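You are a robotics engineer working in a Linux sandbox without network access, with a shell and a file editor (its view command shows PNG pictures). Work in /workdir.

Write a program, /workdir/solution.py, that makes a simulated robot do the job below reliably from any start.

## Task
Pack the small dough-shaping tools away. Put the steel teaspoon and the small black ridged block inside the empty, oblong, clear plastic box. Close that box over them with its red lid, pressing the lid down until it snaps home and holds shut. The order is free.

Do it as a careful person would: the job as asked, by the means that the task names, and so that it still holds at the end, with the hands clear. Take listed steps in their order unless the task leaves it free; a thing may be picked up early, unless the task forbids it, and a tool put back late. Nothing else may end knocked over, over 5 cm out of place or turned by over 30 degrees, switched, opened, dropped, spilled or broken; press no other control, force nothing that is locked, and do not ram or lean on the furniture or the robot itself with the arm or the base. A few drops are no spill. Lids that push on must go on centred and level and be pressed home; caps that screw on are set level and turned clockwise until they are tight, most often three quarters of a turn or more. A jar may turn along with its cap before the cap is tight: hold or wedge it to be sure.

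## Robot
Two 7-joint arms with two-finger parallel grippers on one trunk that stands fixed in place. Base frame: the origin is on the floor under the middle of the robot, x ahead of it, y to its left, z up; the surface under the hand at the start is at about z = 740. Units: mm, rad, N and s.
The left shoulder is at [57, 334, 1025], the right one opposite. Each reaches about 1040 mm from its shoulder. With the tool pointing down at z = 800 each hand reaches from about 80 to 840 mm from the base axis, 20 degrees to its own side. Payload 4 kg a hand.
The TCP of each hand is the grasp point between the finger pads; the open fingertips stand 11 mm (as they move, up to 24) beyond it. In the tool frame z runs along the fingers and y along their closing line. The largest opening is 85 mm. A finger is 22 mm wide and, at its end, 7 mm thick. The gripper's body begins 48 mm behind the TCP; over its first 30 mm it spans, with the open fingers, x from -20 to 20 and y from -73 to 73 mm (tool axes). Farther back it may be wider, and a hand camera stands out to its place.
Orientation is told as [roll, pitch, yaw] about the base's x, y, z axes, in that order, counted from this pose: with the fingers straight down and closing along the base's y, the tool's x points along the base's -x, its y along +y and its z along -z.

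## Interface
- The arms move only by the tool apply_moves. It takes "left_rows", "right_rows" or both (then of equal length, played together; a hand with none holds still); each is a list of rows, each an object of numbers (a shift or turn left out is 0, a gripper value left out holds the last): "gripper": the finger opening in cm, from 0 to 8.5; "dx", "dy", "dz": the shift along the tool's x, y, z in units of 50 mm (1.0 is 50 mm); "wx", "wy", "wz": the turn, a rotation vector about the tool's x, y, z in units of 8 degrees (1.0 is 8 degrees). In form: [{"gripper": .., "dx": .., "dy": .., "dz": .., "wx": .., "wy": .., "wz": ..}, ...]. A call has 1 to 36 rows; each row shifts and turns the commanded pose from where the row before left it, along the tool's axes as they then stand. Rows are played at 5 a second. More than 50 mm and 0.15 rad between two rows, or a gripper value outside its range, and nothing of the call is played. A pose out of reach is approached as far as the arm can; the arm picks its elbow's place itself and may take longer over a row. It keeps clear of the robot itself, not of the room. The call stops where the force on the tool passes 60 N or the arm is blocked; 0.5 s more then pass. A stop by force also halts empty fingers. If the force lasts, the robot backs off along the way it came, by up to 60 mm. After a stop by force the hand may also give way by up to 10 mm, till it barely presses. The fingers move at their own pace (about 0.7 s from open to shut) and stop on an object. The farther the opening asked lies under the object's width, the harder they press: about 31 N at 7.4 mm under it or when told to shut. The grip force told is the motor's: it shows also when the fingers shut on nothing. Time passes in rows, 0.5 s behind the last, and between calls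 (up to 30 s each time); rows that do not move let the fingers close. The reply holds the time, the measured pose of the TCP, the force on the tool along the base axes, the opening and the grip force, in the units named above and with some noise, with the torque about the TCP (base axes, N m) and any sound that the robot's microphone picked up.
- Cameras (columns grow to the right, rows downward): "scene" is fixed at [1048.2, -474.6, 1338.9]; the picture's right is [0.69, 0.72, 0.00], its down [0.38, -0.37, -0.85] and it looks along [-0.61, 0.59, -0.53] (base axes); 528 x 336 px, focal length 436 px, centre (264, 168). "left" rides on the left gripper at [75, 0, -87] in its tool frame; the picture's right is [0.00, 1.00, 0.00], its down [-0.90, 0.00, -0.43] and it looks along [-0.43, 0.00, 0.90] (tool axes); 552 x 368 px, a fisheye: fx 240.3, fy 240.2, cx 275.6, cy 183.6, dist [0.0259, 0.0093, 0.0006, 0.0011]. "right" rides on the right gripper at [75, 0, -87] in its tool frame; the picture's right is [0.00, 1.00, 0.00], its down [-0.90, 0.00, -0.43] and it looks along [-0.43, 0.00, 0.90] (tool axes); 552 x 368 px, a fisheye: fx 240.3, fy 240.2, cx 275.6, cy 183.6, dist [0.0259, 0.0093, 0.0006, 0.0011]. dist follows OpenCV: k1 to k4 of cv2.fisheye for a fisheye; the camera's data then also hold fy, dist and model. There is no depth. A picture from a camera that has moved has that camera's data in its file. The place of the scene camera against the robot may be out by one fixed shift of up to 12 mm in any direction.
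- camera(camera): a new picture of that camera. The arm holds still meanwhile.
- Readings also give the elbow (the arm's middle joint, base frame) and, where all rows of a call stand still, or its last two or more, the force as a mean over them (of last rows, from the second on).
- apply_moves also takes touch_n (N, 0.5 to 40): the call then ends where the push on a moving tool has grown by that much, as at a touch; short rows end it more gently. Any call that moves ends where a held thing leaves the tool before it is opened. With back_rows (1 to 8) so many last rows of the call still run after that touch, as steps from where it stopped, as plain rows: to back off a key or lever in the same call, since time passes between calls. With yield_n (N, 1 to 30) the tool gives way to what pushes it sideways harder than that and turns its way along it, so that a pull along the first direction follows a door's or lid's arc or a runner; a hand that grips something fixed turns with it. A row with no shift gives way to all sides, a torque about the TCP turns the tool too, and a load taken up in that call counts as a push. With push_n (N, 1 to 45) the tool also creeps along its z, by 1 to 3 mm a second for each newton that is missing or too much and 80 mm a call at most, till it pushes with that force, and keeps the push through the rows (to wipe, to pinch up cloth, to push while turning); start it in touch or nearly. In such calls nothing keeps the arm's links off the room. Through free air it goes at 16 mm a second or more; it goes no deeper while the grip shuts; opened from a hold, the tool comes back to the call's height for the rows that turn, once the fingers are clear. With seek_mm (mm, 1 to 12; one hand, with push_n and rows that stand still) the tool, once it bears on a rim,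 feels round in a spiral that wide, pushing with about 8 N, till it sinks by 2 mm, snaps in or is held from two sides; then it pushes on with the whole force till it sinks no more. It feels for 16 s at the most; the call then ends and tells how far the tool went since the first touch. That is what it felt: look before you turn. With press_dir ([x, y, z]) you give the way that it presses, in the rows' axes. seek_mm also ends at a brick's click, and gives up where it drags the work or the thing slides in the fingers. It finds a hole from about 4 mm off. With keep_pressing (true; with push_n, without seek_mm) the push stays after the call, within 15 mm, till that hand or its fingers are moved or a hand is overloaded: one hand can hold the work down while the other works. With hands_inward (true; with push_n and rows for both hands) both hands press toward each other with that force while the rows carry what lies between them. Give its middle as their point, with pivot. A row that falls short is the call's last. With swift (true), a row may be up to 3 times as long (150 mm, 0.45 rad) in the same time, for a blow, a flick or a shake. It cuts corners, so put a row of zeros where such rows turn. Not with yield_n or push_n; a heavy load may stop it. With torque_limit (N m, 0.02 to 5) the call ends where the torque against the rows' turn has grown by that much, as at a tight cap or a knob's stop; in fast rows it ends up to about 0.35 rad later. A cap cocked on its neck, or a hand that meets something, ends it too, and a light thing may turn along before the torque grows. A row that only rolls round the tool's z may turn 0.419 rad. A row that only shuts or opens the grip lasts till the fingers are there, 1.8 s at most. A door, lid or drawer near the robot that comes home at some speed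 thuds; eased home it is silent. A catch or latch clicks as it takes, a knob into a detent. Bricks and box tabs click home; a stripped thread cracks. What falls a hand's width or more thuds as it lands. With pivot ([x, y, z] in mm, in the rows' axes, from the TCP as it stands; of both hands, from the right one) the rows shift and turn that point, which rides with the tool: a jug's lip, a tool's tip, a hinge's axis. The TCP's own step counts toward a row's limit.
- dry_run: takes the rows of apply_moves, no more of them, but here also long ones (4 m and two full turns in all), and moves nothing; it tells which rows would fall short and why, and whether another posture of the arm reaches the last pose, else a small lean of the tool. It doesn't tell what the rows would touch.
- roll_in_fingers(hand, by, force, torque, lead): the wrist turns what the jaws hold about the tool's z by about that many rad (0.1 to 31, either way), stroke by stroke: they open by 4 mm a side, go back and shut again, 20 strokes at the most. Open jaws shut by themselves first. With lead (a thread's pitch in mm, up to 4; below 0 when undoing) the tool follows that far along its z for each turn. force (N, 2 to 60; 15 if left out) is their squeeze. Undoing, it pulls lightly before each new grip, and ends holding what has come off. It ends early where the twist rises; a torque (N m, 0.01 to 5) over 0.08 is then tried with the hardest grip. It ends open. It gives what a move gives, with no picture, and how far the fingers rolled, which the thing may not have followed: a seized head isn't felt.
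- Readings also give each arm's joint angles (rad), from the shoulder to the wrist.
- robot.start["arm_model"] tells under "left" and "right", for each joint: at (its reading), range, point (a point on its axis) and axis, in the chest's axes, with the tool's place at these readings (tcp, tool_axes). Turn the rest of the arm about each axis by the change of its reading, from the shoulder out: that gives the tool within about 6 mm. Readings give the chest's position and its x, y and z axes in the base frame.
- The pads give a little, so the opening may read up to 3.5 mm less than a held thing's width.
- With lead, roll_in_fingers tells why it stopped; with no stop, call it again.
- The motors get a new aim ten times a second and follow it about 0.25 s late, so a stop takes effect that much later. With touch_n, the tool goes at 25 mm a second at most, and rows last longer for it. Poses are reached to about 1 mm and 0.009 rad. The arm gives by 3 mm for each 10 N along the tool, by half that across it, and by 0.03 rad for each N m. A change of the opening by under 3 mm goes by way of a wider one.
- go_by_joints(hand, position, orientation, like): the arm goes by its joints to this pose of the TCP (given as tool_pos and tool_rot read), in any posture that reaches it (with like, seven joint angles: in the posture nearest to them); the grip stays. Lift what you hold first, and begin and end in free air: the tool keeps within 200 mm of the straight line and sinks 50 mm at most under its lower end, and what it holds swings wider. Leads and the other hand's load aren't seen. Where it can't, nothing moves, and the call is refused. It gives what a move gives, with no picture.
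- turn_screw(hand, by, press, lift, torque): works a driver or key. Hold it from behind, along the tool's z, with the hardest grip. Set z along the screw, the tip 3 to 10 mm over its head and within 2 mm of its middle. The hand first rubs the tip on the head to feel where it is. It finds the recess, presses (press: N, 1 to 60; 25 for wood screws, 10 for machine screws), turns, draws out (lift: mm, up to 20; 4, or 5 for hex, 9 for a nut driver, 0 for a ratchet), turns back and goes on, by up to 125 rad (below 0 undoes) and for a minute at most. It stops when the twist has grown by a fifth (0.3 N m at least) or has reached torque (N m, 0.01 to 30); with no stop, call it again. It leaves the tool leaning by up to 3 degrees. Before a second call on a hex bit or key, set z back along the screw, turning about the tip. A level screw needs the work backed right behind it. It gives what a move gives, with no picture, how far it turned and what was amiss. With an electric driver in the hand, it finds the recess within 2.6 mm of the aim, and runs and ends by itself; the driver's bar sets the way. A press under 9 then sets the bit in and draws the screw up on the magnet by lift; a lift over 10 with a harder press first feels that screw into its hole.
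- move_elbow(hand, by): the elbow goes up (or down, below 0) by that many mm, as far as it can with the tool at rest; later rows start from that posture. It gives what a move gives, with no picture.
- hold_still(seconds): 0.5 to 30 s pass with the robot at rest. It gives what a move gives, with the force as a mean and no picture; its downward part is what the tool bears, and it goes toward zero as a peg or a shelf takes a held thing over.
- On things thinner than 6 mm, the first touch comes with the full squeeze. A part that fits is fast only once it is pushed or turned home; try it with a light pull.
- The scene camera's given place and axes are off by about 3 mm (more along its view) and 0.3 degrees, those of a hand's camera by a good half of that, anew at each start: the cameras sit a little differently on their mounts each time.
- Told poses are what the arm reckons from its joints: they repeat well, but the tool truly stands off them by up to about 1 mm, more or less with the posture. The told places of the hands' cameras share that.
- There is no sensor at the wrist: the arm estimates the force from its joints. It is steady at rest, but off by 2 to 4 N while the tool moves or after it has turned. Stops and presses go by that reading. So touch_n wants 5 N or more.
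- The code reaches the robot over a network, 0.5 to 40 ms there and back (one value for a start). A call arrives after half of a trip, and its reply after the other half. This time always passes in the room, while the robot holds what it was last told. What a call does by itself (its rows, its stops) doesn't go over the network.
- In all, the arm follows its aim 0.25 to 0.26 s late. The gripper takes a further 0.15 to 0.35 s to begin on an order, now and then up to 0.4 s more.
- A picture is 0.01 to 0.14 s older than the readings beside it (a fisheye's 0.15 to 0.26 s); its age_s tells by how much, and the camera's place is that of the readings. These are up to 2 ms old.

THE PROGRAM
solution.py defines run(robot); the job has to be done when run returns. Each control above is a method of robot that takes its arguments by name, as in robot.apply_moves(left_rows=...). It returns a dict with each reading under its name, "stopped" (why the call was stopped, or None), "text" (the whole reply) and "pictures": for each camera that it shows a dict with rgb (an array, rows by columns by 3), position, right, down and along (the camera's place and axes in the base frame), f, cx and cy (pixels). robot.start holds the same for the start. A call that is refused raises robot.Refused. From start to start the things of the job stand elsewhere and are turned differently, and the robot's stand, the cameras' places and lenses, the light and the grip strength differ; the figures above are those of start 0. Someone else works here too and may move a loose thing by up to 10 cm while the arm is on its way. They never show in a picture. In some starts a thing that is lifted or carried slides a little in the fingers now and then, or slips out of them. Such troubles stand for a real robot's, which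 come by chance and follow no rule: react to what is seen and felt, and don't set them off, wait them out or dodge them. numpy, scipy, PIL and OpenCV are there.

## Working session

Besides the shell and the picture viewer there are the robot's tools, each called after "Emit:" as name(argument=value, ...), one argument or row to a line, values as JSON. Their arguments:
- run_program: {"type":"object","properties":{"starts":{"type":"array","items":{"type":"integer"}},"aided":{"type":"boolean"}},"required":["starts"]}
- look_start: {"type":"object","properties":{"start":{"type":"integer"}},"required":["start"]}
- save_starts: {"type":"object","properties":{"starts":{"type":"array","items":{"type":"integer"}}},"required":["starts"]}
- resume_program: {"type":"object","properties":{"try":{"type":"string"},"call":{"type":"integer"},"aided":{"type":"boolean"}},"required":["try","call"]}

Start 0 reads:
clock: 0.0
left_tool_pos: [467.9, 277.7, 1092.1]
left_tool_rot: [0.002, 0.0, 0.002]
left_contact_force: [0.0, 0.0, 0.0]
left_moment: [0.0, 0.0, 0.0]
left_grip_width: 85.1
left_grasp_force: 0.0
left_joint angles: [-0.625, 0.454, -1.189, 1.412, 0.421, 1.55, 2.606]
left_elbow: [200.1, 443.2, 1404.9]
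right_tool_pos: [512.8, -178.4, 1029.2]
right_tool_rot: [-0.002, 0.0, -0.002]
right_contact_force: [0.0, 0.0, 0.0]
right_moment: [0.0, 0.0, 0.0]
right_grip_width: 85.1
right_grasp_force: 0.0
right_joint angles: [-0.145, 0.534, -0.791, 1.358, 0.377, 1.403, 2.503]
right_elbow: [267.0, -368.2, 1389.0]
chest position: [-0.2, -0.2, 1024.6]
chest axes: [[1.0, -0.0002, 0.0], [0.0002, 1.0, 0.0], [0.0, 0.0, 1.0]]
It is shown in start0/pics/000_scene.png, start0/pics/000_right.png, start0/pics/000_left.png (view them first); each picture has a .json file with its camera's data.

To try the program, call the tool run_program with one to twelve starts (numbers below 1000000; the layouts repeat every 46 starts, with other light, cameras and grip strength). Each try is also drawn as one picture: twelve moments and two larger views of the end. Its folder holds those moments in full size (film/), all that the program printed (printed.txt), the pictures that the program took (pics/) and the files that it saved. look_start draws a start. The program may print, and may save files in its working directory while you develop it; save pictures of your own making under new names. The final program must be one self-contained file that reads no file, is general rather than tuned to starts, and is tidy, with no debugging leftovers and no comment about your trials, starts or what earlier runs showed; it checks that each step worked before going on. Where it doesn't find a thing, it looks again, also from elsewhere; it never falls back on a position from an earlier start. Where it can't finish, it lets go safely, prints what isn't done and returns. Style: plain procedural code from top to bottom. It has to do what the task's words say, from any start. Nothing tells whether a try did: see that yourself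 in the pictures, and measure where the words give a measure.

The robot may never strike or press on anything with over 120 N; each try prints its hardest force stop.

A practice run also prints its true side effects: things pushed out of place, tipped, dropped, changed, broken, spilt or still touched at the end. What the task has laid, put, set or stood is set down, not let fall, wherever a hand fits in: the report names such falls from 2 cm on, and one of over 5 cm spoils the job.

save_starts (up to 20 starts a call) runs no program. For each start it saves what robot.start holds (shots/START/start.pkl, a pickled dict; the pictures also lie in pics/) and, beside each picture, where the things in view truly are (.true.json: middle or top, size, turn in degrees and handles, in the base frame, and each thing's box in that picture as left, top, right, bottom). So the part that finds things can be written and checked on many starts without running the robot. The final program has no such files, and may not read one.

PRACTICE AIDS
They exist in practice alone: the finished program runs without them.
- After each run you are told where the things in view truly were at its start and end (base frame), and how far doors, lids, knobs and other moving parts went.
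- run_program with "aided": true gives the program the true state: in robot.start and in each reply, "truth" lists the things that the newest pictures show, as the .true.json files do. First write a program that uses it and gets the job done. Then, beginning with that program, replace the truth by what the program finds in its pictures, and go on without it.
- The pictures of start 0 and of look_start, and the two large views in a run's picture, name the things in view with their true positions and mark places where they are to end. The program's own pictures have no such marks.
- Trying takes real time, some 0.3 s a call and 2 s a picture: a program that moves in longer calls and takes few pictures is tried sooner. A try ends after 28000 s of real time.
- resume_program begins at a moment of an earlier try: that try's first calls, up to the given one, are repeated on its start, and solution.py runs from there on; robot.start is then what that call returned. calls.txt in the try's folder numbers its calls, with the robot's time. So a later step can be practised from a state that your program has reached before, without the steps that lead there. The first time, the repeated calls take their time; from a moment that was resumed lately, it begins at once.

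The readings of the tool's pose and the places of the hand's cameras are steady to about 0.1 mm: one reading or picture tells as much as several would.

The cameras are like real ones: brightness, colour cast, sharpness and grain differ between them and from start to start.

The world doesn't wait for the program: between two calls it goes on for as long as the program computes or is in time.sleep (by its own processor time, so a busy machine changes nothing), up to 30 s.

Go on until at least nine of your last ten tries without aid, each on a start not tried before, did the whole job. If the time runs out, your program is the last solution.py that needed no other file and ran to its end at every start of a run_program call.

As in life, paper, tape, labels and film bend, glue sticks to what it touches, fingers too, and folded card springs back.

```bash
cd /workdir; ls -laR . | head -50; cat start0/pics/*.json; nproc; python3 -c "import cv2, scipy, numpy; print(cv2.__version__, scipy.__version__, numpy.__version__)"; python3 --version
```

```text
.:
total 16
drwxr-xr-x  4 agent agent 4096 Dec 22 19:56 .
drwxr-xr-x 22 root  root  4096 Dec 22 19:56 ..
drwxr-xr-x  2 agent agent 4096 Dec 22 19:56 pics
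drwxr-xr-x  3 agent agent 4096 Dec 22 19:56 start0

./pics:
total 8
drwxr-xr-x 2 agent agent 4096 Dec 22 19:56 .
drwxr-xr-x 4 agent agent 4096 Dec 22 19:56 ..

./start0:
total 12
drwxr-xr-x 3 agent agent 4096 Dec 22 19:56 .
drwxr-xr-x 4 agent agent 4096 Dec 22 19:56 ..
drwxr-xr-x 2 agent agent 4096 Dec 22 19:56 pics

./start0/pics:
total 824
drwxr-xr-x 2 agent agent   4096 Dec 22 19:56 .
drwxr-xr-x 3 agent agent   4096 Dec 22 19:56 ..
-rw-r--r-- 1 agent agent    265 Jan  1  1970 000_left.json
-rw-r--r-- 1 agent agent 241455 Jan  1  1970 000_left.png
-rw-r--r-- 1 agent agent    271 Jan  1  1970 000_right.json
-rw-r--r-- 1 agent agent 278987 Jan  1  1970 000_right.png
-rw-r--r-- 1 agent agent    197 Jan  1  1970 000_scene.json
-rw-r--r-- 1 agent agent 296561 Jan  1  1970 000_scene.png
{"position": [392.3, 277.3, 1179.1], "right": [-0.0017, 1.0, 0.002], "down": [0.902, 0.0007, 0.4316], "along": [0.4316, 0.0026, -0.902], "f": 240.3, "cx": 275.6, "cy": 183.6, "fy": 240.2, "dist": [0.0259, 0.0093, 0.0006, 0.0011], "model": "fisheye", "age_s": 0.239}{"position": [438.2, -177.5, 1118.2], "right": [0.0004, 1.0, -0.0003], "down": [0.9023, -0.0002, 0.4311], "along": [0.4311, -0.0004, -0.9023], "f": 240.3, "cx": 275.6, "cy": 183.6, "fy": 240.2, "dist": [0.0259, 0.0093, 0.0006, 0.0011], "model": "fisheye", "age_s": 0.188}{"position": [1048.2, -474.6, 1338.9], "right": [0.6936, 0.7203, 0.0], "down": [0.3828, -0.3686, -0.8471], "along": [-0.6102, 0.5876, -0.5315], "f": 435.5, "cx": 264.0, "cy": 168.0, "age_s": 0.122}2
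4.12.0 1.16.1 2.3.5
Python 3.13.15
```

View /workdir/start0/pics/000_scene.png

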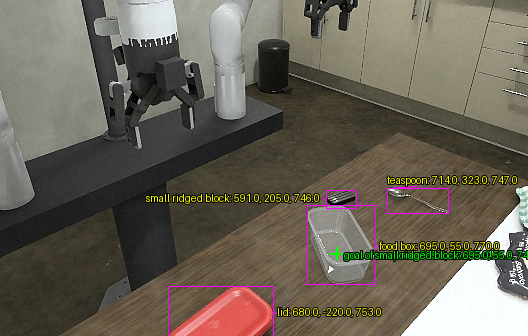

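View /workdir/start0/pics/000_right.png

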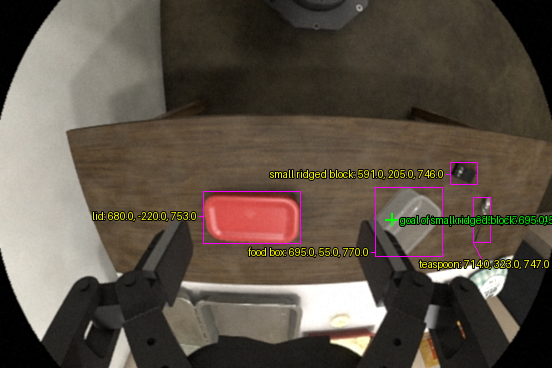

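View /workdir/start0/pics/000_left.png

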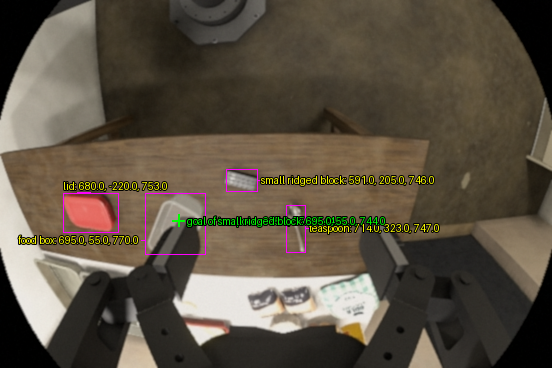

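Emit:
save_starts(
  starts=[0,1,2,3,4,5,6,7,8,9,10,11,12,13,14,15,16,17,18,19],
)

```text
shots/0: start.pkl, pics/000_scene.true.json, pics/000_right.true.json, pics/000_left.true.json
shots/1: start.pkl, pics/000_scene.true.json, pics/000_right.true.json, pics/000_left.true.json
shots/2: start.pkl, pics/000_scene.true.json, pics/000_right.true.json, pics/000_left.true.json
shots/3: start.pkl, pics/000_scene.true.json, pics/000_right.true.json, pics/000_left.true.json
shots/4: start.pkl, pics/000_scene.true.json, pics/000_right.true.json, pics/000_left.true.json
shots/5: start.pkl, pics/000_scene.true.json, pics/000_right.true.json, pics/000_left.true.json
shots/6: start.pkl, pics/000_scene.true.json, pics/000_right.true.json, pics/000_left.true.json
shots/7: start.pkl, pics/000_scene.true.json, pics/000_right.true.json, pics/000_left.true.json
shots/8: start.pkl, pics/000_scene.true.json, pics/000_right.true.json, pics/000_left.true.json
shots/9: start.pkl, pics/000_scene.true.json, pics/000_right.true.json, pics/000_left.true.json
shots/10: start.pkl, pics/000_scene.true.json, pics/000_right.true.json, pics/000_left.true.json
shots/11: start.pkl, pics/000_scene.true.json, pics/000_right.true.json, pics/000_left.true.json
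shots/12: start.pkl, pics/000_scene.true.json, pics/000_right.true.json, pics/000_left.true.json
shots/13: start.pkl, pics/000_scene.true.json, pics/000_right.true.json, pics/000_left.true.json
shots/14: start.pkl, pics/000_scene.true.json, pics/000_right.true.json, pics/000_left.true.json
shots/15: start.pkl, pics/000_scene.true.json, pics/000_right.true.json, pics/000_left.true.json
shots/16: start.pkl, pics/000_scene.true.json, pics/000_right.true.json, pics/000_left.true.json
shots/17: start.pkl, pics/000_scene.true.json, pics/000_right.true.json, pics/000_left.true.json
shots/18: start.pkl, pics/000_scene.true.json, pics/000_right.true.json, pics/000_left.true.json
shots/19: start.pkl, pics/000_scene.true.json, pics/000_right.true.json, pics/000_left.true.json
```

```bash
cd /workdir; ls -R shots/0; cat shots/0/pics/*.true.json; python3 -c "
import pickle
s=pickle.load(open('shots/0/start.pkl','rb'))
for k,v in s.items():
    if k=='pictures':
        for c,p in v.items(): print(c,{a:(b if a!='rgb' else b.shape) for a,b in p.items()})
    else: print(k,repr(v))
"
```

```text
shots/0:
pics
start.pkl

shots/0/pics:
000_left.json
000_left.png
000_left.true.json
000_right.json
000_right.png
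000_right.true.json
000_scene.json
000_scene.png
000_scene.true.json
{"time_s": 0.0, "things": [{"name": "teaspoon", "centre": [714.0, 323.0, 747.0], "size": [140.0, 29.0, 14.0], "yaw": -166.0, "tilt": 0, "foot_top_z": [740.0, 754.0], "handles": [[733.0, 328.0, 747.0]], "box": [286, 205, 305, 252]}, {"name": "food box", "top": [695.0, 55.0, 744.0], "size": [130.0, 58.0], "yaw": 147.0}, {"name": "small ridged block", "centre": [591.0, 205.0, 746.0], "size": [60.0, 28.0, 13.0], "yaw": 74.0, "tilt": 0, "foot_top_z": [740.0, 753.0], "box": [226, 169, 257, 191]}, {"name": "food box", "centre": [695.0, 55.0, 770.0], "size": [162.0, 90.0, 61.0], "yaw": 147.0, "tilt": 0, "foot_top_z": [740.0, 801.0], "box": [145, 193, 205, 254]}, {"name": "lid", "centre": [680.0, -220.0, 753.0], "size": [170.0, 98.0, 17.0], "yaw": -90.0, "tilt": 3, "foot_top_z": [740.0, 767.0], "box": [63, 193, 118, 232]}]}{"time_s": 0.0, "things": [{"name": "teaspoon", "centre": [714.0, 323.0, 747.0], "size": [140.0, 29.0, 14.0], "yaw": -166.0, "tilt": 0, "foot_top_z": [740.0, 754.0], "handles": [[733.0, 328.0, 747.0]], "box": [473, 197, 490, 242]}, {"name": "food box", "top": [695.0, 55.0, 744.0], "size": [130.0, 58.0], "yaw": 147.0}, {"name": "small ridged block", "centre": [591.0, 205.0, 746.0], "size": [60.0, 28.0, 13.0], "yaw": 74.0, "tilt": 0, "foot_top_z": [740.0, 753.0], "box": [450, 162, 477, 184]}, {"name": "food box", "centre": [695.0, 55.0, 770.0], "size": [162.0, 90.0, 61.0], "yaw": 147.0, "tilt": 0, "foot_top_z": [740.0, 801.0], "box": [375, 187, 442, 256]}, {"name": "lid", "centre": [680.0, -220.0, 753.0], "size": [170.0, 98.0, 17.0], "yaw": -90.0, "tilt": 3, "foot_top_z": [740.0, 767.0], "box": [203, 191, 300, 243]}]}{"time_s": 0.0, "things": [{"name": "teaspoon", "centre": [714.0, 323.0, 747.0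], "size": [140.0, 29.0, 14.0], "yaw": -166.0, "tilt": 0, "foot_top_z": [740.0, 754.0], "handles": [[733.0, 328.0, 747.0]], "box": [387, 188, 448, 213]}, {"name": "food box", "top": [695.0, 55.0, 744.0], "size": [130.0, 58.0], "yaw": 147.0}, {"name": "small ridged block", "centre": [591.0, 205.0, 746.0], "size": [60.0, 28.0, 13.0], "yaw": 74.0, "tilt": 0, "foot_top_z": [740.0, 753.0], "box": [326, 190, 356, 208]}, {"name": "food box", "centre": [695.0, 55.0, 770.0], "size": [162.0, 90.0, 61.0], "yaw": 147.0, "tilt": 0, "foot_top_z": [740.0, 801.0], "box": [307, 205, 375, 284]}, {"name": "lid", "centre": [680.0, -220.0, 753.0], "size": [170.0, 98.0, 17.0], "yaw": -90.0, "tilt": 3, "foot_top_z": [740.0, 767.0], "box": [168, 286, 273, 336]}]}stopped None
text 'clock: 0.0\nleft_tool_pos: [467.9, 277.7, 1092.1]\nleft_tool_rot: [0.002, 0.0, 0.002]\nleft_contact_force: [0.0, 0.0, 0.0]\nleft_moment: [0.0, 0.0, 0.0]\nleft_grip_width: 85.1\nleft_grasp_force: 0.0\nleft_joint angles: [-0.625, 0.454, -1.189, 1.412, 0.421, 1.55, 2.606]\nleft_elbow: [200.1, 443.2, 1404.9]\nright_tool_pos: [512.8, -178.4, 1029.2]\nright_tool_rot: [-0.002, 0.0, -0.002]\nright_contact_force: [0.0, 0.0, 0.0]\nright_moment: [0.0, 0.0, 0.0]\nright_grip_width: 85.1\nright_grasp_force: 0.0\nright_joint angles: [-0.145, 0.534, -0.791, 1.358, 0.377, 1.403, 2.503]\nright_elbow: [267.0, -368.2, 1389.0]\nchest position: [-0.2, -0.2, 1024.6]\nchest axes: [[1.0, -0.0002, 0.0], [0.0002, 1.0, 0.0], [0.0, 0.0, 1.0]]'
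clock 0.0
left_tool_pos [467.9, 277.7, 1092.1]
left_tool_rot [0.002, 0.0, 0.002]
left_contact_force [0.0, 0.0, 0.0]
left_moment [0.0, 0.0, 0.0]
left_grip_width 85.1
left_grasp_force 0.0
left_joint angles [-0.625, 0.454, -1.189, 1.412, 0.421, 1.55, 2.606]
left_elbow [200.1, 443.2, 1404.9]
right_tool_pos [512.8, -178.4, 1029.2]
right_tool_rot [-0.002, 0.0, -0.002]
right_contact_force [0.0, 0.0, 0.0]
right_moment [0.0, 0.0, 0.0]
right_grip_width 85.1
right_grasp_force 0.0
right_joint angles [-0.145, 0.534, -0.791, 1.358, 0.377, 1.403, 2.503]
right_elbow [267.0, -368.2, 1389.0]
chest position [-0.2, -0.2, 1024.6]
chest axes [[1.0, -0.0002, 0.0], [0.0002, 1.0, 0.0], [0.0, 0.0, 1.0]]
scene {'position': array([1048.2, -474.6, 1338.9]), 'right': array([0.6936, 0.7203, 0.    ]), 'down': array([ 0.3828, -0.3686, -0.8471]), 'along': array([-0.6102,  0.5876, -0.5315]), 'f': 435.5, 'cx': 264.0, 'cy': 168.0, 'age_s': 0.122, 'rgb': (336, 528, 3)}
right {'position': array([ 438.2, -177.5, 1118.2]), 'right': array([ 4.e-04,  1.e+00, -3.e-04]), 'down': array([ 9.023e-01, -2.000e-04,  4.311e-01]), 'along': array([ 4.311e-01, -4.000e-04, -9.023e-01]), 'f': 240.3, 'cx': 275.6, 'cy': 183.6, 'fy': 240.2, 'dist': array([0.0259, 0.0093, 0.0006, 0.0011]), 'model': 'fisheye', 'age_s': 0.188, 'rgb': (368, 552, 3)}
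left {'position': array([ 392.3,  277.3, 1179.1]), 'right': array([-0.0017,  1.    ,  0.002 ]), 'down': array([9.020e-01, 7.000e-04, 4.316e-01]), 'along': array([ 0.4316,  0.0026, -0.902 ]), 'f': 240.3, 'cx': 275.6, 'cy': 183.6, 'fy': 240.2, 'dist': array([0.0259, 0.0093, 0.0006, 0.0011]), 'model': 'fisheye', 'age_s': 0.239, 'rgb': (368, 552, 3)}
arm_model {'left': {'at': [-0.62535, 0.45466, -1.18874, 1.41267, 0.42115, 1.55038, 2.6063], 'range': [[-3.05433, 3.05433], [-2.19911, 2.19911], [-3.05433, 3.05433], [0.03491, 2.53073], [-3.05433, 3.05433], [-2.04204, 2.04204], [-3.05433, 3.05433]], 'point': [[60.0, 330.0, -128.4], [56.9, 334.4, 0.0], [128.0, 393.6, 189.0], [200.0, 442.6, 380.6], [376.5, 331.6, 379.0], [467.5, 277.5, 376.9], [467.6, 277.6, 209.4]], 'axis': [[0.0, 0.0, -1.0], [-0.5854, 0.8108, 0.0], [0.356, 0.257, 0.8984], [0.4576, 0.7903, -0.4074], [0.8607, -0.5088, -0.0202], [0.5089, 0.8608, 0.0014], [0.0008, 0.0012, -1.0]], 'slides': [False, False, False, False, False, False, False], 'tcp': [467.7, 277.7, 67.4], 'tool_axes': [[-1.0, -0.0013, -0.0008], [-0.0013, 1.0, 0.0012], [0.0008, 0.0012, -1.0]]}, 'right': {'at': [-0.14486, 0.53372, -0.79029, 1.35787, 0.37664, 1.40255, 2.50367], 'range': [[-3.05433, 3.05433], [-2.19911, 2.19911], [-3.05433, 3.05433], [0.03491, 2.53073], [-3.05433, 3.05433], [-2.04204, 2.04204], [-3.05433, 3.05433]], 'point': [[60.0, -330.0, -128.4], [59.2, -335.3, 0.0], [164.2, -357.1, 181.1], [266.9, -367.5, 364.5], [428.9, -240.3, 331.8], [512.7, -178.1, 314.0], [512.7, -178.1, 146.6]], 'axis': [[0.0, 0.0, 1.0], [0.1443, 0.9895, 0.0], [-0.5035, 0.0734, -0.8609], [-0.5038, 0.7845, 0.3615], [-0.7925, -0.5863, 0.1679], [-0.5949, 0.8038, -0.0011], [-0.0002, 0.0012, 1.0]], 'slides': [False, False, False, False, False, False, False], 'tcp': [512.7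, -178.3, 4.5], 'tool_axes': [[-1.0, 0.0009, -0.0002], [0.0009, 1.0, -0.0012], [0.0002, -0.0012, -1.0]]}}
```

Emit:
save_starts(
  starts=[20,21,22,23,24,25,26,27,28,29],
)

```text
shots/20: start.pkl, pics/000_scene.true.json, pics/000_right.true.json, pics/000_left.true.json
shots/21: start.pkl, pics/000_scene.true.json, pics/000_right.true.json, pics/000_left.true.json
shots/22: start.pkl, pics/000_scene.true.json, pics/000_right.true.json, pics/000_left.true.json
shots/23: start.pkl, pics/000_scene.true.json, pics/000_right.true.json, pics/000_left.true.json
shots/24: start.pkl, pics/000_scene.true.json, pics/000_right.true.json, pics/000_left.true.json
shots/25: start.pkl, pics/000_scene.true.json, pics/000_right.true.json, pics/000_left.true.json
shots/26: start.pkl, pics/000_scene.true.json, pics/000_right.true.json, pics/000_left.true.json
shots/27: start.pkl, pics/000_scene.true.json, pics/000_right.true.json, pics/000_left.true.json
shots/28: start.pkl, pics/000_scene.true.json, pics/000_right.true.json, pics/000_left.true.json
shots/29: start.pkl, pics/000_scene.true.json, pics/000_right.true.json, pics/000_left.true.json
```

```bash
cd /workdir; mkdir -p dev; cat > dev/ov.py <<'E'
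import pickle, json, numpy as np, cv2, glob,os
S=sorted(int(os.path.basename(p)) for p in glob.glob('shots/*'))
for s in S:
    st=pickle.load(open(f'shots/{s}/start.pkl','rb'))
    T={}
    for c in ['scene','left','right']:
        for t in json.load(open(f'shots/{s}/pics/000_{c}.true.json'))['things']:
            T[(t['name'],'top' in t)]=t
    print(s,'L',st['left_tool_pos'],st['left_tool_rot'],'R',st['right_tool_pos'],st['right_tool_rot'], 'chest',st['chest position'])
    for k,t in sorted(T.items()):
        print('    ',k[0],t.get('centre',t.get('top')),t['size'],t['yaw'],t.get('tilt'),t.get('foot_top_z'),t.get('handles',''))
E
python3 dev/ov.py
```

```text
0 L [467.9, 277.7, 1092.1] [0.002, 0.0, 0.002] R [512.8, -178.4, 1029.2] [-0.002, 0.0, -0.002] chest [-0.2, -0.2, 1024.6]
     food box [695.0, 55.0, 770.0] [162.0, 90.0, 61.0] 147.0 0 [740.0, 801.0] 
     food box [695.0, 55.0, 744.0] [130.0, 58.0] 147.0 None None 
     lid [680.0, -220.0, 753.0] [170.0, 98.0, 17.0] -90.0 3 [740.0, 767.0] 
     small ridged block [591.0, 205.0, 746.0] [60.0, 28.0, 13.0] 74.0 0 [740.0, 753.0] 
     teaspoon [714.0, 323.0, 747.0] [140.0, 29.0, 14.0] -166.0 0 [740.0, 754.0] [[733.0, 328.0, 747.0]]
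1 L [411.4, 206.8, 1118.9] [-0.002, 0.0, 0.002] R [497.2, -219.2, 1023.9] [0.0, 0.0, 0.0] chest [0.2, 0.0, 1024.8]
     food box [623.0, 20.0, 770.0] [162.0, 90.0, 61.0] -101.0 0 [740.0, 801.0] 
     food box [623.0, 20.0, 744.0] [130.0, 58.0] -101.0 None None 
     lid [730.0, -220.0, 753.0] [170.0, 98.0, 17.0] -90.0 3 [740.0, 767.0] 
     small ridged block [630.0, 249.0, 746.0] [60.0, 28.0, 13.0] -102.0 0 [740.0, 753.0] 
     teaspoon [728.0, 209.0, 747.0] [140.0, 29.0, 14.0] 90.0 0 [740.0, 754.0] [[728.0, 190.0, 747.0]]
2 L [515.3, 171.9, 1017.0] [0.0, 0.0, 0.0] R [465.1, -281.0, 1100.7] [0.002, 0.0, 0.0] chest [0.1, -0.2, 1024.7]
     food box [620.0, -25.0, 770.0] [162.0, 90.0, 61.0] 106.0 0 [740.0, 801.0] 
     food box [620.0, -25.0, 744.0] [130.0, 58.0] 106.0 None None 
     lid [730.0, -270.0, 753.0] [170.0, 98.0, 17.0] -90.0 3 [740.0, 767.0] 
     small ridged block [871.0, -193.0, 746.0] [60.0, 28.0, 13.0] -80.0 0 [740.0, 753.0] 
     teaspoon [796.0, 145.0, 747.0] [140.0, 29.0, 14.0] -128.0 0 [740.0, 754.0] [[808.0, 160.0, 747.0]]
3 L [476.5, 261.9, 1055.5] [0.0, -0.002, 0.0] R [499.4, -213.9, 1028.9] [0.0, 0.0, 0.0] chest [0.2, -0.0, 1024.9]
     food box [803.0, 85.0, 770.0] [162.0, 90.0, 61.0] -66.0 0 [740.0, 801.0] 
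     food box [803.0, 85.0, 744.0] [130.0, 58.0] -66.0 None None 
     lid [730.0, -170.0, 753.0] [170.0, 98.0, 17.0] -90.0 3 [740.0, 767.0] 
     small ridged block [929.0, -10.0, 746.0] [60.0, 28.0, 13.0] -98.0 0 [740.0, 753.0] 
     teaspoon [965.0, 156.0, 747.0] [140.0, 29.0, 14.0] 156.0 0 [740.0, 754.0] [[983.0, 148.0, 747.0]]
4 L [331.8, 714.1, 1048.6] [0.002, 0.002, -0.001] R [455.7, -60.2, 1015.6] [0.0, 0.002, -0.002] chest [-0.1, -0.1, 1024.9]
     food box [729.0, 127.0, 770.0] [162.0, 90.0, 61.0] -104.0 0 [740.0, 801.0] 
     food box [729.0, 127.0, 744.0] [130.0, 58.0] -104.0 None None 
     small ridged block [881.0, 311.0, 746.0] [60.0, 28.0, 13.0] -75.0 0 [740.0, 753.0] 
     teaspoon [767.0, 465.0, 747.0] [140.0, 29.0, 14.0] 56.0 0 [740.0, 754.0] [[756.0, 449.0, 747.0]]
5 L [450.7, 303.7, 1105.1] [0.0, -0.001, 0.0] R [450.3, -93.2, 1101.1] [0.0, 0.0, 0.0] chest [0.1, -0.0, 1024.8]
     food box [735.0, 80.0, 770.0] [162.0, 90.0, 61.0] -153.0 0 [740.0, 801.0] 
     food box [735.0, 80.0, 744.0] [130.0, 58.0] -153.0 None None 
     small ridged block [587.0, 250.0, 746.0] [60.0, 28.0, 13.0] -8.0 0 [740.0, 753.0] 
     teaspoon [730.0, 276.0, 747.0] [140.0, 29.0, 14.0] 23.0 0 [740.0, 754.0] [[712.0, 268.0, 747.0]]
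6 L [489.1, 235.8, 1024.1] [0.0, 0.0, -0.002] R [514.7, -175.8, 1039.6] [0.0, 0.0, -0.002] chest [-0.4, -0.0, 1024.9]
     food box [691.0, -1.0, 770.0] [162.0, 90.0, 61.0] 140.0 0 [740.0, 801.0] 
     food box [691.0, -1.0, 744.0] [130.0, 58.0] 140.0 None None 
     lid [730.0, -220.0, 753.0] [170.0, 98.0, 17.0] -90.0 3 [740.0, 767.0] 
     small ridged block [913.0, 142.0, 746.0] [60.0, 28.0, 13.0] -7.0 0 [740.0, 753.0] 
     teaspoon [619.0, 371.0, 747.0] [140.0, 29.0, 14.0] 32.0 0 [740.0, 754.0] [[603.0, 360.0, 747.0]]
7 L [413.4, 200.1, 1116.4] [0.0, 0.002, 0.001] R [422.5, -182.3, 1077.8] [0.0, -0.002, 0.0] chest [0.1, 0.1, 1024.8]
     food box [650.0, -41.0, 770.0] [162.0, 90.0, 61.0] 120.0 0 [740.0, 801.0] 
     food box [650.0, -41.0, 744.0] [130.0, 58.0] 120.0 None None 
     lid [680.0, -270.0, 753.0] [170.0, 98.0, 17.0] -90.0 3 [740.0, 767.0] 
     small ridged block [762.0, 125.0, 746.0] [60.0, 28.0, 13.0] -136.0 0 [740.0, 753.0] 
     teaspoon [617.0, 229.0, 747.0] [140.0, 29.0, 14.0] -142.0 0 [740.0, 754.0] [[632.0, 241.0, 747.0]]
8 L [444.9, 441.8, 1118.1] [0.0, 0.0, 0.0] R [375.4, -24.7, 1106.1] [0.0, 0.0, 0.0] chest [-0.1, -0.0, 1024.8]
     food box [582.0, 253.0, 770.0] [162.0, 90.0, 61.0] -48.0 0 [740.0, 801.0] 
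     food box [582.0, 253.0, 744.0] [130.0, 58.0] -48.0 None None 
     small ridged block [709.0, 438.0, 746.0] [60.0, 28.0, 13.0] -141.0 0 [740.0, 753.0] 
     teaspoon [808.0, 209.0, 747.0] [140.0, 29.0, 14.0] 165.0 0 [740.0, 754.0] [[827.0, 204.0, 747.0]]
9 L [502.0, 208.4, 1042.7] [0.0, 0.0, 0.0] R [411.8, -205.3, 1115.3] [0.0, -0.002, -0.002] chest [-0.1, 0.1, 1024.8]
     food box [891.0, -56.0, 770.0] [162.0, 90.0, 61.0] 41.0 0 [740.0, 801.0] 
     food box [891.0, -56.0, 744.0] [130.0, 58.0] 41.0 None None 
     small ridged block [936.0, 228.0, 746.0] [60.0, 28.0, 13.0] 147.0 0 [740.0, 753.0] 
     teaspoon [747.0, 172.0, 747.0] [140.0, 29.0, 14.0] 57.0 0 [740.0, 754.0] [[737.0, 155.0, 747.0]]
10 L [437.8, 322.6, 1046.8] [0.0, -0.002, -0.001] R [521.2, -154.5, 1037.1] [0.0, -0.002, 0.0] chest [-0.1, 0.0, 1024.7]
     food box [880.0, 148.0, 770.0] [162.0, 90.0, 61.0] 8.0 0 [740.0, 801.0] 
     food box [880.0, 148.0, 744.0] [130.0, 58.0] 8.0 None None 
     lid [730.0, -170.0, 753.0] [170.0, 98.0, 17.0] -90.0 3 [740.0, 767.0] 
     small ridged block [702.0, 350.0, 746.0] [60.0, 28.0, 13.0] -21.0 0 [740.0, 753.0] 
     teaspoon [669.0, 198.0, 747.0] [140.0, 29.0, 14.0] 27.0 0 [740.0, 754.0] [[652.0, 189.0, 747.0]]
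11 L [303.1, 579.2, 1089.7] [-0.002, 0.0, -0.002] R [513.3, -179.3, 1027.5] [0.0, 0.0, 0.0] chest [0.2, -0.0, 1024.7]
     food box [721.0, -46.0, 770.0] [162.0, 90.0, 61.0] -68.0 0 [740.0, 801.0] 
     food box [721.0, -46.0, 744.0] [130.0, 58.0] -68.0 None None 
     lid [780.0, -270.0, 753.0] [170.0, 98.0, 17.0] -90.0 3 [740.0, 767.0] 
     small ridged block [864.0, 223.0, 746.0] [60.0, 28.0, 13.0] -116.0 0 [740.0, 753.0] 
     teaspoon [765.0, 337.0, 747.0] [140.0, 29.0, 14.0] 101.0 0 [740.0, 754.0] [[769.0, 318.0, 747.0]]
12 L [328.9, 551.3, 1106.0] [0.0, 0.0, 0.0] R [484.4, -246.0, 1033.2] [0.0, 0.0, 0.0] chest [-0.3, 0.0, 1025.0]
     food box [655.0, -173.0, 770.0] [162.0, 90.0, 61.0] -88.0 0 [740.0, 801.0] 
     food box [655.0, -173.0, 744.0] [130.0, 58.0] -88.0 None None 
     lid [780.0, -220.0, 753.0] [170.0, 98.0, 17.0] -90.0 3 [740.0, 767.0] 
     small ridged block [726.0, 143.0, 746.0] [60.0, 28.0, 13.0] 67.0 0 [740.0, 753.0] 
     teaspoon [795.0, 267.0, 747.0] [140.0, 29.0, 14.0] 51.0 0 [740.0, 754.0] [[783.0, 252.0, 747.0]]
13 L [473.4, 267.3, 1066.3] [0.0, 0.0, 0.0] R [438.7, -136.8, 1062.3] [0.0, 0.0, 0.0] chest [0.2, -0.1, 1024.9]
     food box [751.0, -13.0, 770.0] [162.0, 90.0, 61.0] 58.0 0 [740.0, 801.0] 
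     food box [751.0, -13.0, 744.0] [130.0, 58.0] 58.0 None None 
     lid [730.0, -220.0, 753.0] [170.0, 98.0, 17.0] -90.0 3 [740.0, 767.0] 
     small ridged block [1005.0, 64.0, 746.0] [60.0, 28.0, 13.0] -8.0 0 [740.0, 753.0] 
     teaspoon [703.0, 439.0, 747.0] [140.0, 29.0, 14.0] 2.0 0 [740.0, 754.0] [[684.0, 438.0, 747.0]]
14 L [471.3, 271.1, 1096.0] [0.002, 0.0, 0.0] R [453.4, -81.8, 1042.9] [0.0, -0.002, -0.002] chest [-0.0, 0.0, 1024.7]
     food box [663.0, 164.0, 770.0] [162.0, 90.0, 61.0] 73.0 0 [740.0, 801.0] 
     food box [663.0, 164.0, 744.0] [130.0, 58.0] 73.0 None None 
     lid [680.0, -220.0, 753.0] [170.0, 98.0, 17.0] -90.0 3 [740.0, 767.0] 
     small ridged block [824.0, 3.0, 746.0] [60.0, 28.0, 13.0] 111.0 0 [740.0, 753.0] 
     teaspoon [559.0, 330.0, 747.0] [140.0, 29.0, 14.0] -20.0 0 [740.0, 754.0] [[541.0, 336.0, 747.0]]
15 L [435.6, 452.2, 1121.9] [0.0, 0.0, 0.0] R [376.7, 2.9, 1073.1] [0.0, 0.0, -0.002] chest [-0.1, -0.1, 1024.7]
     food box [700.0, 212.0, 770.0] [162.0, 90.0, 61.0] -34.0 0 [740.0, 801.0] 
     food box [700.0, 212.0, 744.0] [130.0, 58.0] -34.0 None None 
     small ridged block [904.0, 501.0, 746.0] [60.0, 28.0, 13.0] -56.0 0 [740.0, 753.0] 
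     teaspoon [702.0, 559.0, 747.0] [140.0, 29.0, 14.0] -146.0 0 [740.0, 754.0] [[718.0, 570.0, 747.0]]
16 L [387.7, 247.4, 1109.9] [0.0, 0.0, 0.0] R [374.3, -39.1, 1074.1] [0.0, 0.0, -0.002] chest [0.1, 0.1, 1024.9]
     food box [672.0, 217.0, 770.0] [162.0, 90.0, 61.0] -90.0 0 [740.0, 801.0] 
     food box [672.0, 217.0, 744.0] [130.0, 58.0] -90.0 None None 
     small ridged block [914.0, 252.0, 746.0] [60.0, 28.0, 13.0] 109.0 0 [740.0, 753.0] 
     teaspoon [786.0, 315.0, 747.0] [140.0, 29.0, 14.0] 93.0 0 [740.0, 754.0] [[787.0, 295.0, 747.0]]
17 L [271.2, 606.0, 1103.4] [0.0, 0.0, 0.0] R [453.1, -77.6, 1048.9] [-0.002, 0.004, 0.0] chest [0.1, -0.1, 1024.8]
     food box [781.0, 106.0, 770.0] [162.0, 90.0, 61.0] -69.0 0 [740.0, 801.0] 
     food box [781.0, 106.0, 744.0] [130.0, 58.0] -69.0 None None 
     small ridged block [886.0, 307.0, 746.0] [60.0, 28.0, 13.0] -60.0 0 [740.0, 753.0] 
     teaspoon [682.0, 319.0, 747.0] [140.0, 29.0, 14.0] 180.0 0 [740.0, 754.0] [[701.0, 319.0, 747.0]]
18 L [502.8, 205.5, 1043.9] [-0.002, 0.0, 0.0] R [492.8, -229.2, 1035.6] [0.002, 0.0, -0.002] chest [-0.1, 0.1, 1024.8]
     food box [708.0, -54.0, 770.0] [162.0, 90.0, 61.0] 14.0 0 [740.0, 801.0] 
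     food box [708.0, -54.0, 744.0] [130.0, 58.0] 14.0 None None 
     lid [730.0, -270.0, 753.0] [170.0, 98.0, 17.0] -90.0 3 [740.0, 767.0] 
     small ridged block [634.0, 69.0, 746.0] [60.0, 28.0, 13.0] 160.0 0 [740.0, 753.0] 
     teaspoon [828.0, 80.0, 747.0] [140.0, 29.0, 14.0] 166.0 0 [740.0, 754.0] [[847.0, 75.0, 747.0]]
19 L [464.6, 281.2, 1102.8] [0.0, 0.0, -0.002] R [449.1, -96.8, 1107.3] [0.0, 0.0, 0.0] chest [-0.2, -0.2, 1024.9]
     food box [590.0, 139.0, 770.0] [162.0, 90.0, 61.0] 1.0 0 [740.0, 801.0] 
     food box [590.0, 139.0, 744.0] [130.0, 58.0] 1.0 None None 
     lid [680.0, -220.0, 753.0] [170.0, 98.0, 17.0] -90.0 3 [740.0, 767.0] 
     small ridged block [974.0, 88.0, 746.0] [60.0, 28.0, 13.0] -74.0 0 [740.0, 753.0] 
     teaspoon [566.0, 372.0, 747.0] [140.0, 29.0, 14.0] -160.0 0 [740.0, 754.0] [[584.0, 379.0, 747.0]]
20 L [469.7, 273.0, 1109.2] [0.0, -0.005, -0.002] R [435.8, -145.9, 1064.2] [0.0, 0.002, -0.002] chest [0.0, -0.0, 1024.6]
     food box [692.0, 14.0, 770.0] [162.0, 90.0, 61.0] 108.0 0 [740.0, 801.0] 
     food box [692.0, 14.0, 744.0] [130.0, 58.0] 108.0 None None 
     lid [730.0, -220.0, 753.0] [170.0, 98.0, 17.0] -90.0 3 [740.0, 767.0] 
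     small ridged block [701.0, 279.0, 746.0] [60.0, 28.0, 13.0] 153.0 0 [740.0, 753.0] 
     teaspoon [751.0, 420.0, 747.0] [140.0, 29.0, 14.0] 163.0 0 [740.0, 754.0] [[770.0, 414.0, 747.0]]
21 L [459.6, 290.7, 1079.2] [0.0, -0.004, 0.0] R [450.4, -96.7, 1114.4] [0.0, 0.0, -0.003] chest [0.1, -0.0, 1024.7]
     food box [581.0, 190.0, 770.0] [162.0, 90.0, 61.0] -83.0 0 [740.0, 801.0] 
     food box [581.0, 190.0, 744.0] [130.0, 58.0] -83.0 None None 
     lid [680.0, -170.0, 753.0] [170.0, 98.0, 17.0] -90.0 3 [740.0, 767.0] 
     small ridged block [800.0, 251.0, 746.0] [60.0, 28.0, 13.0] 36.0 0 [740.0, 753.0] 
     teaspoon [653.0, 341.0, 747.0] [140.0, 29.0, 14.0] 18.0 0 [740.0, 754.0] [[635.0, 335.0, 747.0]]
22 L [461.0, 287.7, 1044.4] [0.0, -0.002, 0.0] R [374.0, -41.9, 1094.8] [0.0, 0.0, 0.0] chest [-0.1, 0.1, 1024.8]
     food box [724.0, 184.0, 770.0] [162.0, 90.0, 61.0] -123.0 0 [740.0, 801.0] 
     food box [724.0, 184.0, 744.0] [130.0, 58.0] -123.0 None None 
     small ridged block [915.0, 266.0, 746.0] [60.0, 28.0, 13.0] 85.0 0 [740.0, 753.0] 
     teaspoon [612.0, 430.0, 747.0] [140.0, 29.0, 14.0] -170.0 0 [740.0, 754.0] [[631.0, 433.0, 747.0]]
23 L [410.4, 356.8, 1090.4] [0.0, -0.002, 0.0] R [376.3, 16.3, 1033.9] [0.0, 0.0, 0.0] chest [-0.1, -0.0, 1024.7]
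     food box [685.0, 305.0, 770.0] [162.0, 90.0, 61.0] 53.0 0 [740.0, 801.0] 
     food box [685.0, 305.0, 744.0] [130.0, 58.0] 53.0 None None 
     small ridged block [705.0, 466.0, 746.0] [60.0, 28.0, 13.0] -138.0 0 [740.0, 753.0] 
     teaspoon [856.0, 371.0, 747.0] [140.0, 29.0, 14.0] -25.0 0 [740.0, 754.0] [[838.0, 379.0, 747.0]]
24 L [472.9, 267.8, 1062.5] [0.0, 0.0, 0.0] R [530.1, -119.2, 1011.1] [-0.002, 0.0, 0.0] chest [-0.0, -0.1, 1024.9]
     food box [742.0, 95.0, 770.0] [162.0, 90.0, 61.0] -92.0 0 [740.0, 801.0] 
     food box [742.0, 95.0, 744.0] [130.0, 58.0] -92.0 None None 
     lid [680.0, -220.0, 753.0] [170.0, 98.0, 17.0] -90.0 3 [740.0, 767.0] 
     small ridged block [649.0, 105.0, 746.0] [60.0, 28.0, 13.0] -72.0 0 [740.0, 753.0] 
     teaspoon [738.0, 289.0, 747.0] [140.0, 29.0, 14.0] 172.0 0 [740.0, 754.0] [[757.0, 286.0, 747.0]]
25 L [474.7, 264.3, 1019.3] [0.0, 0.0, 0.0] R [439.8, -135.0, 1083.0] [0.0, 0.0, -0.002] chest [-0.2, -0.0, 1024.8]
     food box [899.0, 42.0, 770.0] [162.0, 90.0, 61.0] -9.0 0 [740.0, 801.0] 
     food box [899.0, 42.0, 744.0] [130.0, 58.0] -9.0 None None 
     lid [680.0, -170.0, 753.0] [170.0, 98.0, 17.0] -90.0 3 [740.0, 767.0] 
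     small ridged block [789.0, 342.0, 746.0] [60.0, 28.0, 13.0] 123.0 0 [740.0, 753.0] 
     teaspoon [679.0, 318.0, 747.0] [140.0, 29.0, 14.0] -65.0 0 [740.0, 754.0] [[671.0, 335.0, 747.0]]
26 L [455.4, 296.9, 1060.8] [0.0, -0.002, 0.0] R [372.9, -44.3, 1101.7] [0.002, 0.0, 0.001] chest [-0.1, 0.1, 1024.7]
     food box [781.0, 137.0, 770.0] [162.0, 90.0, 61.0] 56.0 0 [740.0, 801.0] 
     food box [781.0, 137.0, 744.0] [130.0, 58.0] 56.0 None None 
     small ridged block [719.0, 417.0, 746.0] [60.0, 28.0, 13.0] -103.0 0 [740.0, 753.0] 
     teaspoon [628.0, 314.0, 747.0] [140.0, 29.0, 14.0] 120.0 0 [740.0, 754.0] [[638.0, 297.0, 747.0]]
27 L [512.1, 181.7, 1036.1] [0.0, 0.0, 0.0] R [440.3, -130.9, 1090.7] [0.0, 0.0, 0.0] chest [0.2, 0.0, 1024.7]
     food box [710.0, -54.0, 770.0] [162.0, 90.0, 61.0] 167.0 0 [740.0, 801.0] 
     food box [710.0, -54.0, 744.0] [130.0, 58.0] 167.0 None None 
     small ridged block [865.0, 281.0, 746.0] [60.0, 28.0, 13.0] 126.0 0 [740.0, 753.0] 
     teaspoon [843.0, 165.0, 747.0] [140.0, 29.0, 14.0] 44.0 0 [740.0, 754.0] [[829.0, 151.0, 747.0]]
28 L [438.6, 321.7, 1121.1] [0.0, -0.003, 0.0] R [531.7, -111.9, 1026.3] [0.0, 0.0, 0.0] chest [0.2, -0.1, 1024.7]
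     food box [709.0, 134.0, 770.0] [162.0, 90.0, 61.0] 154.0 0 [740.0, 801.0] 
     food box [709.0, 134.0, 744.0] [130.0, 58.0] 154.0 None None 
     lid [780.0, -270.0, 753.0] [170.0, 98.0, 17.0] -90.0 3 [740.0, 767.0] 
     small ridged block [819.0, 420.0, 746.0] [60.0, 28.0, 13.0] -145.0 0 [740.0, 753.0] 
     teaspoon [684.0, 324.0, 747.0] [140.0, 29.0, 14.0] -172.0 0 [740.0, 754.0] [[703.0, 327.0, 747.0]]
29 L [523.1, 148.8, 1035.9] [0.0, 0.0, 0.0] R [423.2, -179.6, 1095.5] [0.0, -0.002, 0.001] chest [-0.0, 0.0, 1024.7]
     food box [866.0, -52.0, 770.0] [162.0, 90.0, 61.0] 179.0 0 [740.0, 801.0] 
     food box [866.0, -52.0, 744.0] [130.0, 58.0] 179.0 None None 
     small ridged block [849.0, 108.0, 746.0] [60.0, 28.0, 13.0] 42.0 0 [740.0, 753.0] 
     teaspoon [736.0, 141.0, 747.0] [140.0, 29.0, 14.0] -51.0 0 [740.0, 754.0] [[724.0, 156.0, 747.0]]
```

```bash
cd /workdir; cat > dev/mont.py <<'E'
import sys, cv2, numpy as np
def mont(files,out,cols=3,scale=1.0):
    ims=[]
    for f in files:
        im=cv2.imread(f) if isinstance(f,str) else f
        c=np.zeros((368,552,3),np.uint8); c[:min(368,im.shape[0]),:min(552,im.shape[1])]=im[:368,:552]
        if isinstance(f,str): cv2.putText(c,f[-34:],(3,12),0,0.4,(0,255,255),1)
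        ims.append(c)
    while len(ims)%cols: ims.append(np.zeros_like(ims[0]))
    m=np.vstack([np.hstack(ims[i:i+cols]) for i in range(0,len(ims),cols)])
    if scale!=1: m=cv2.resize(m,None,fx=scale,fy=scale,interpolation=cv2.INTER_AREA)
    cv2.imwrite(out,m)
if __name__=='__main__':
    mont(sys.argv[3:],sys.argv[1],int(sys.argv[2]))
E
python3 dev/mont.py dev/m1.png 3 $(for s in 1 2 3 4; do for c in scene right left; do echo shots/$s/pics/000_$c.png; done; done)
python3 dev/mont.py dev/m2.png 3 $(for s in 8 12 13 15; do for c in scene right left; do echo shots/$s/pics/000_$c.png; done; done)
```

```text
(no output)
```

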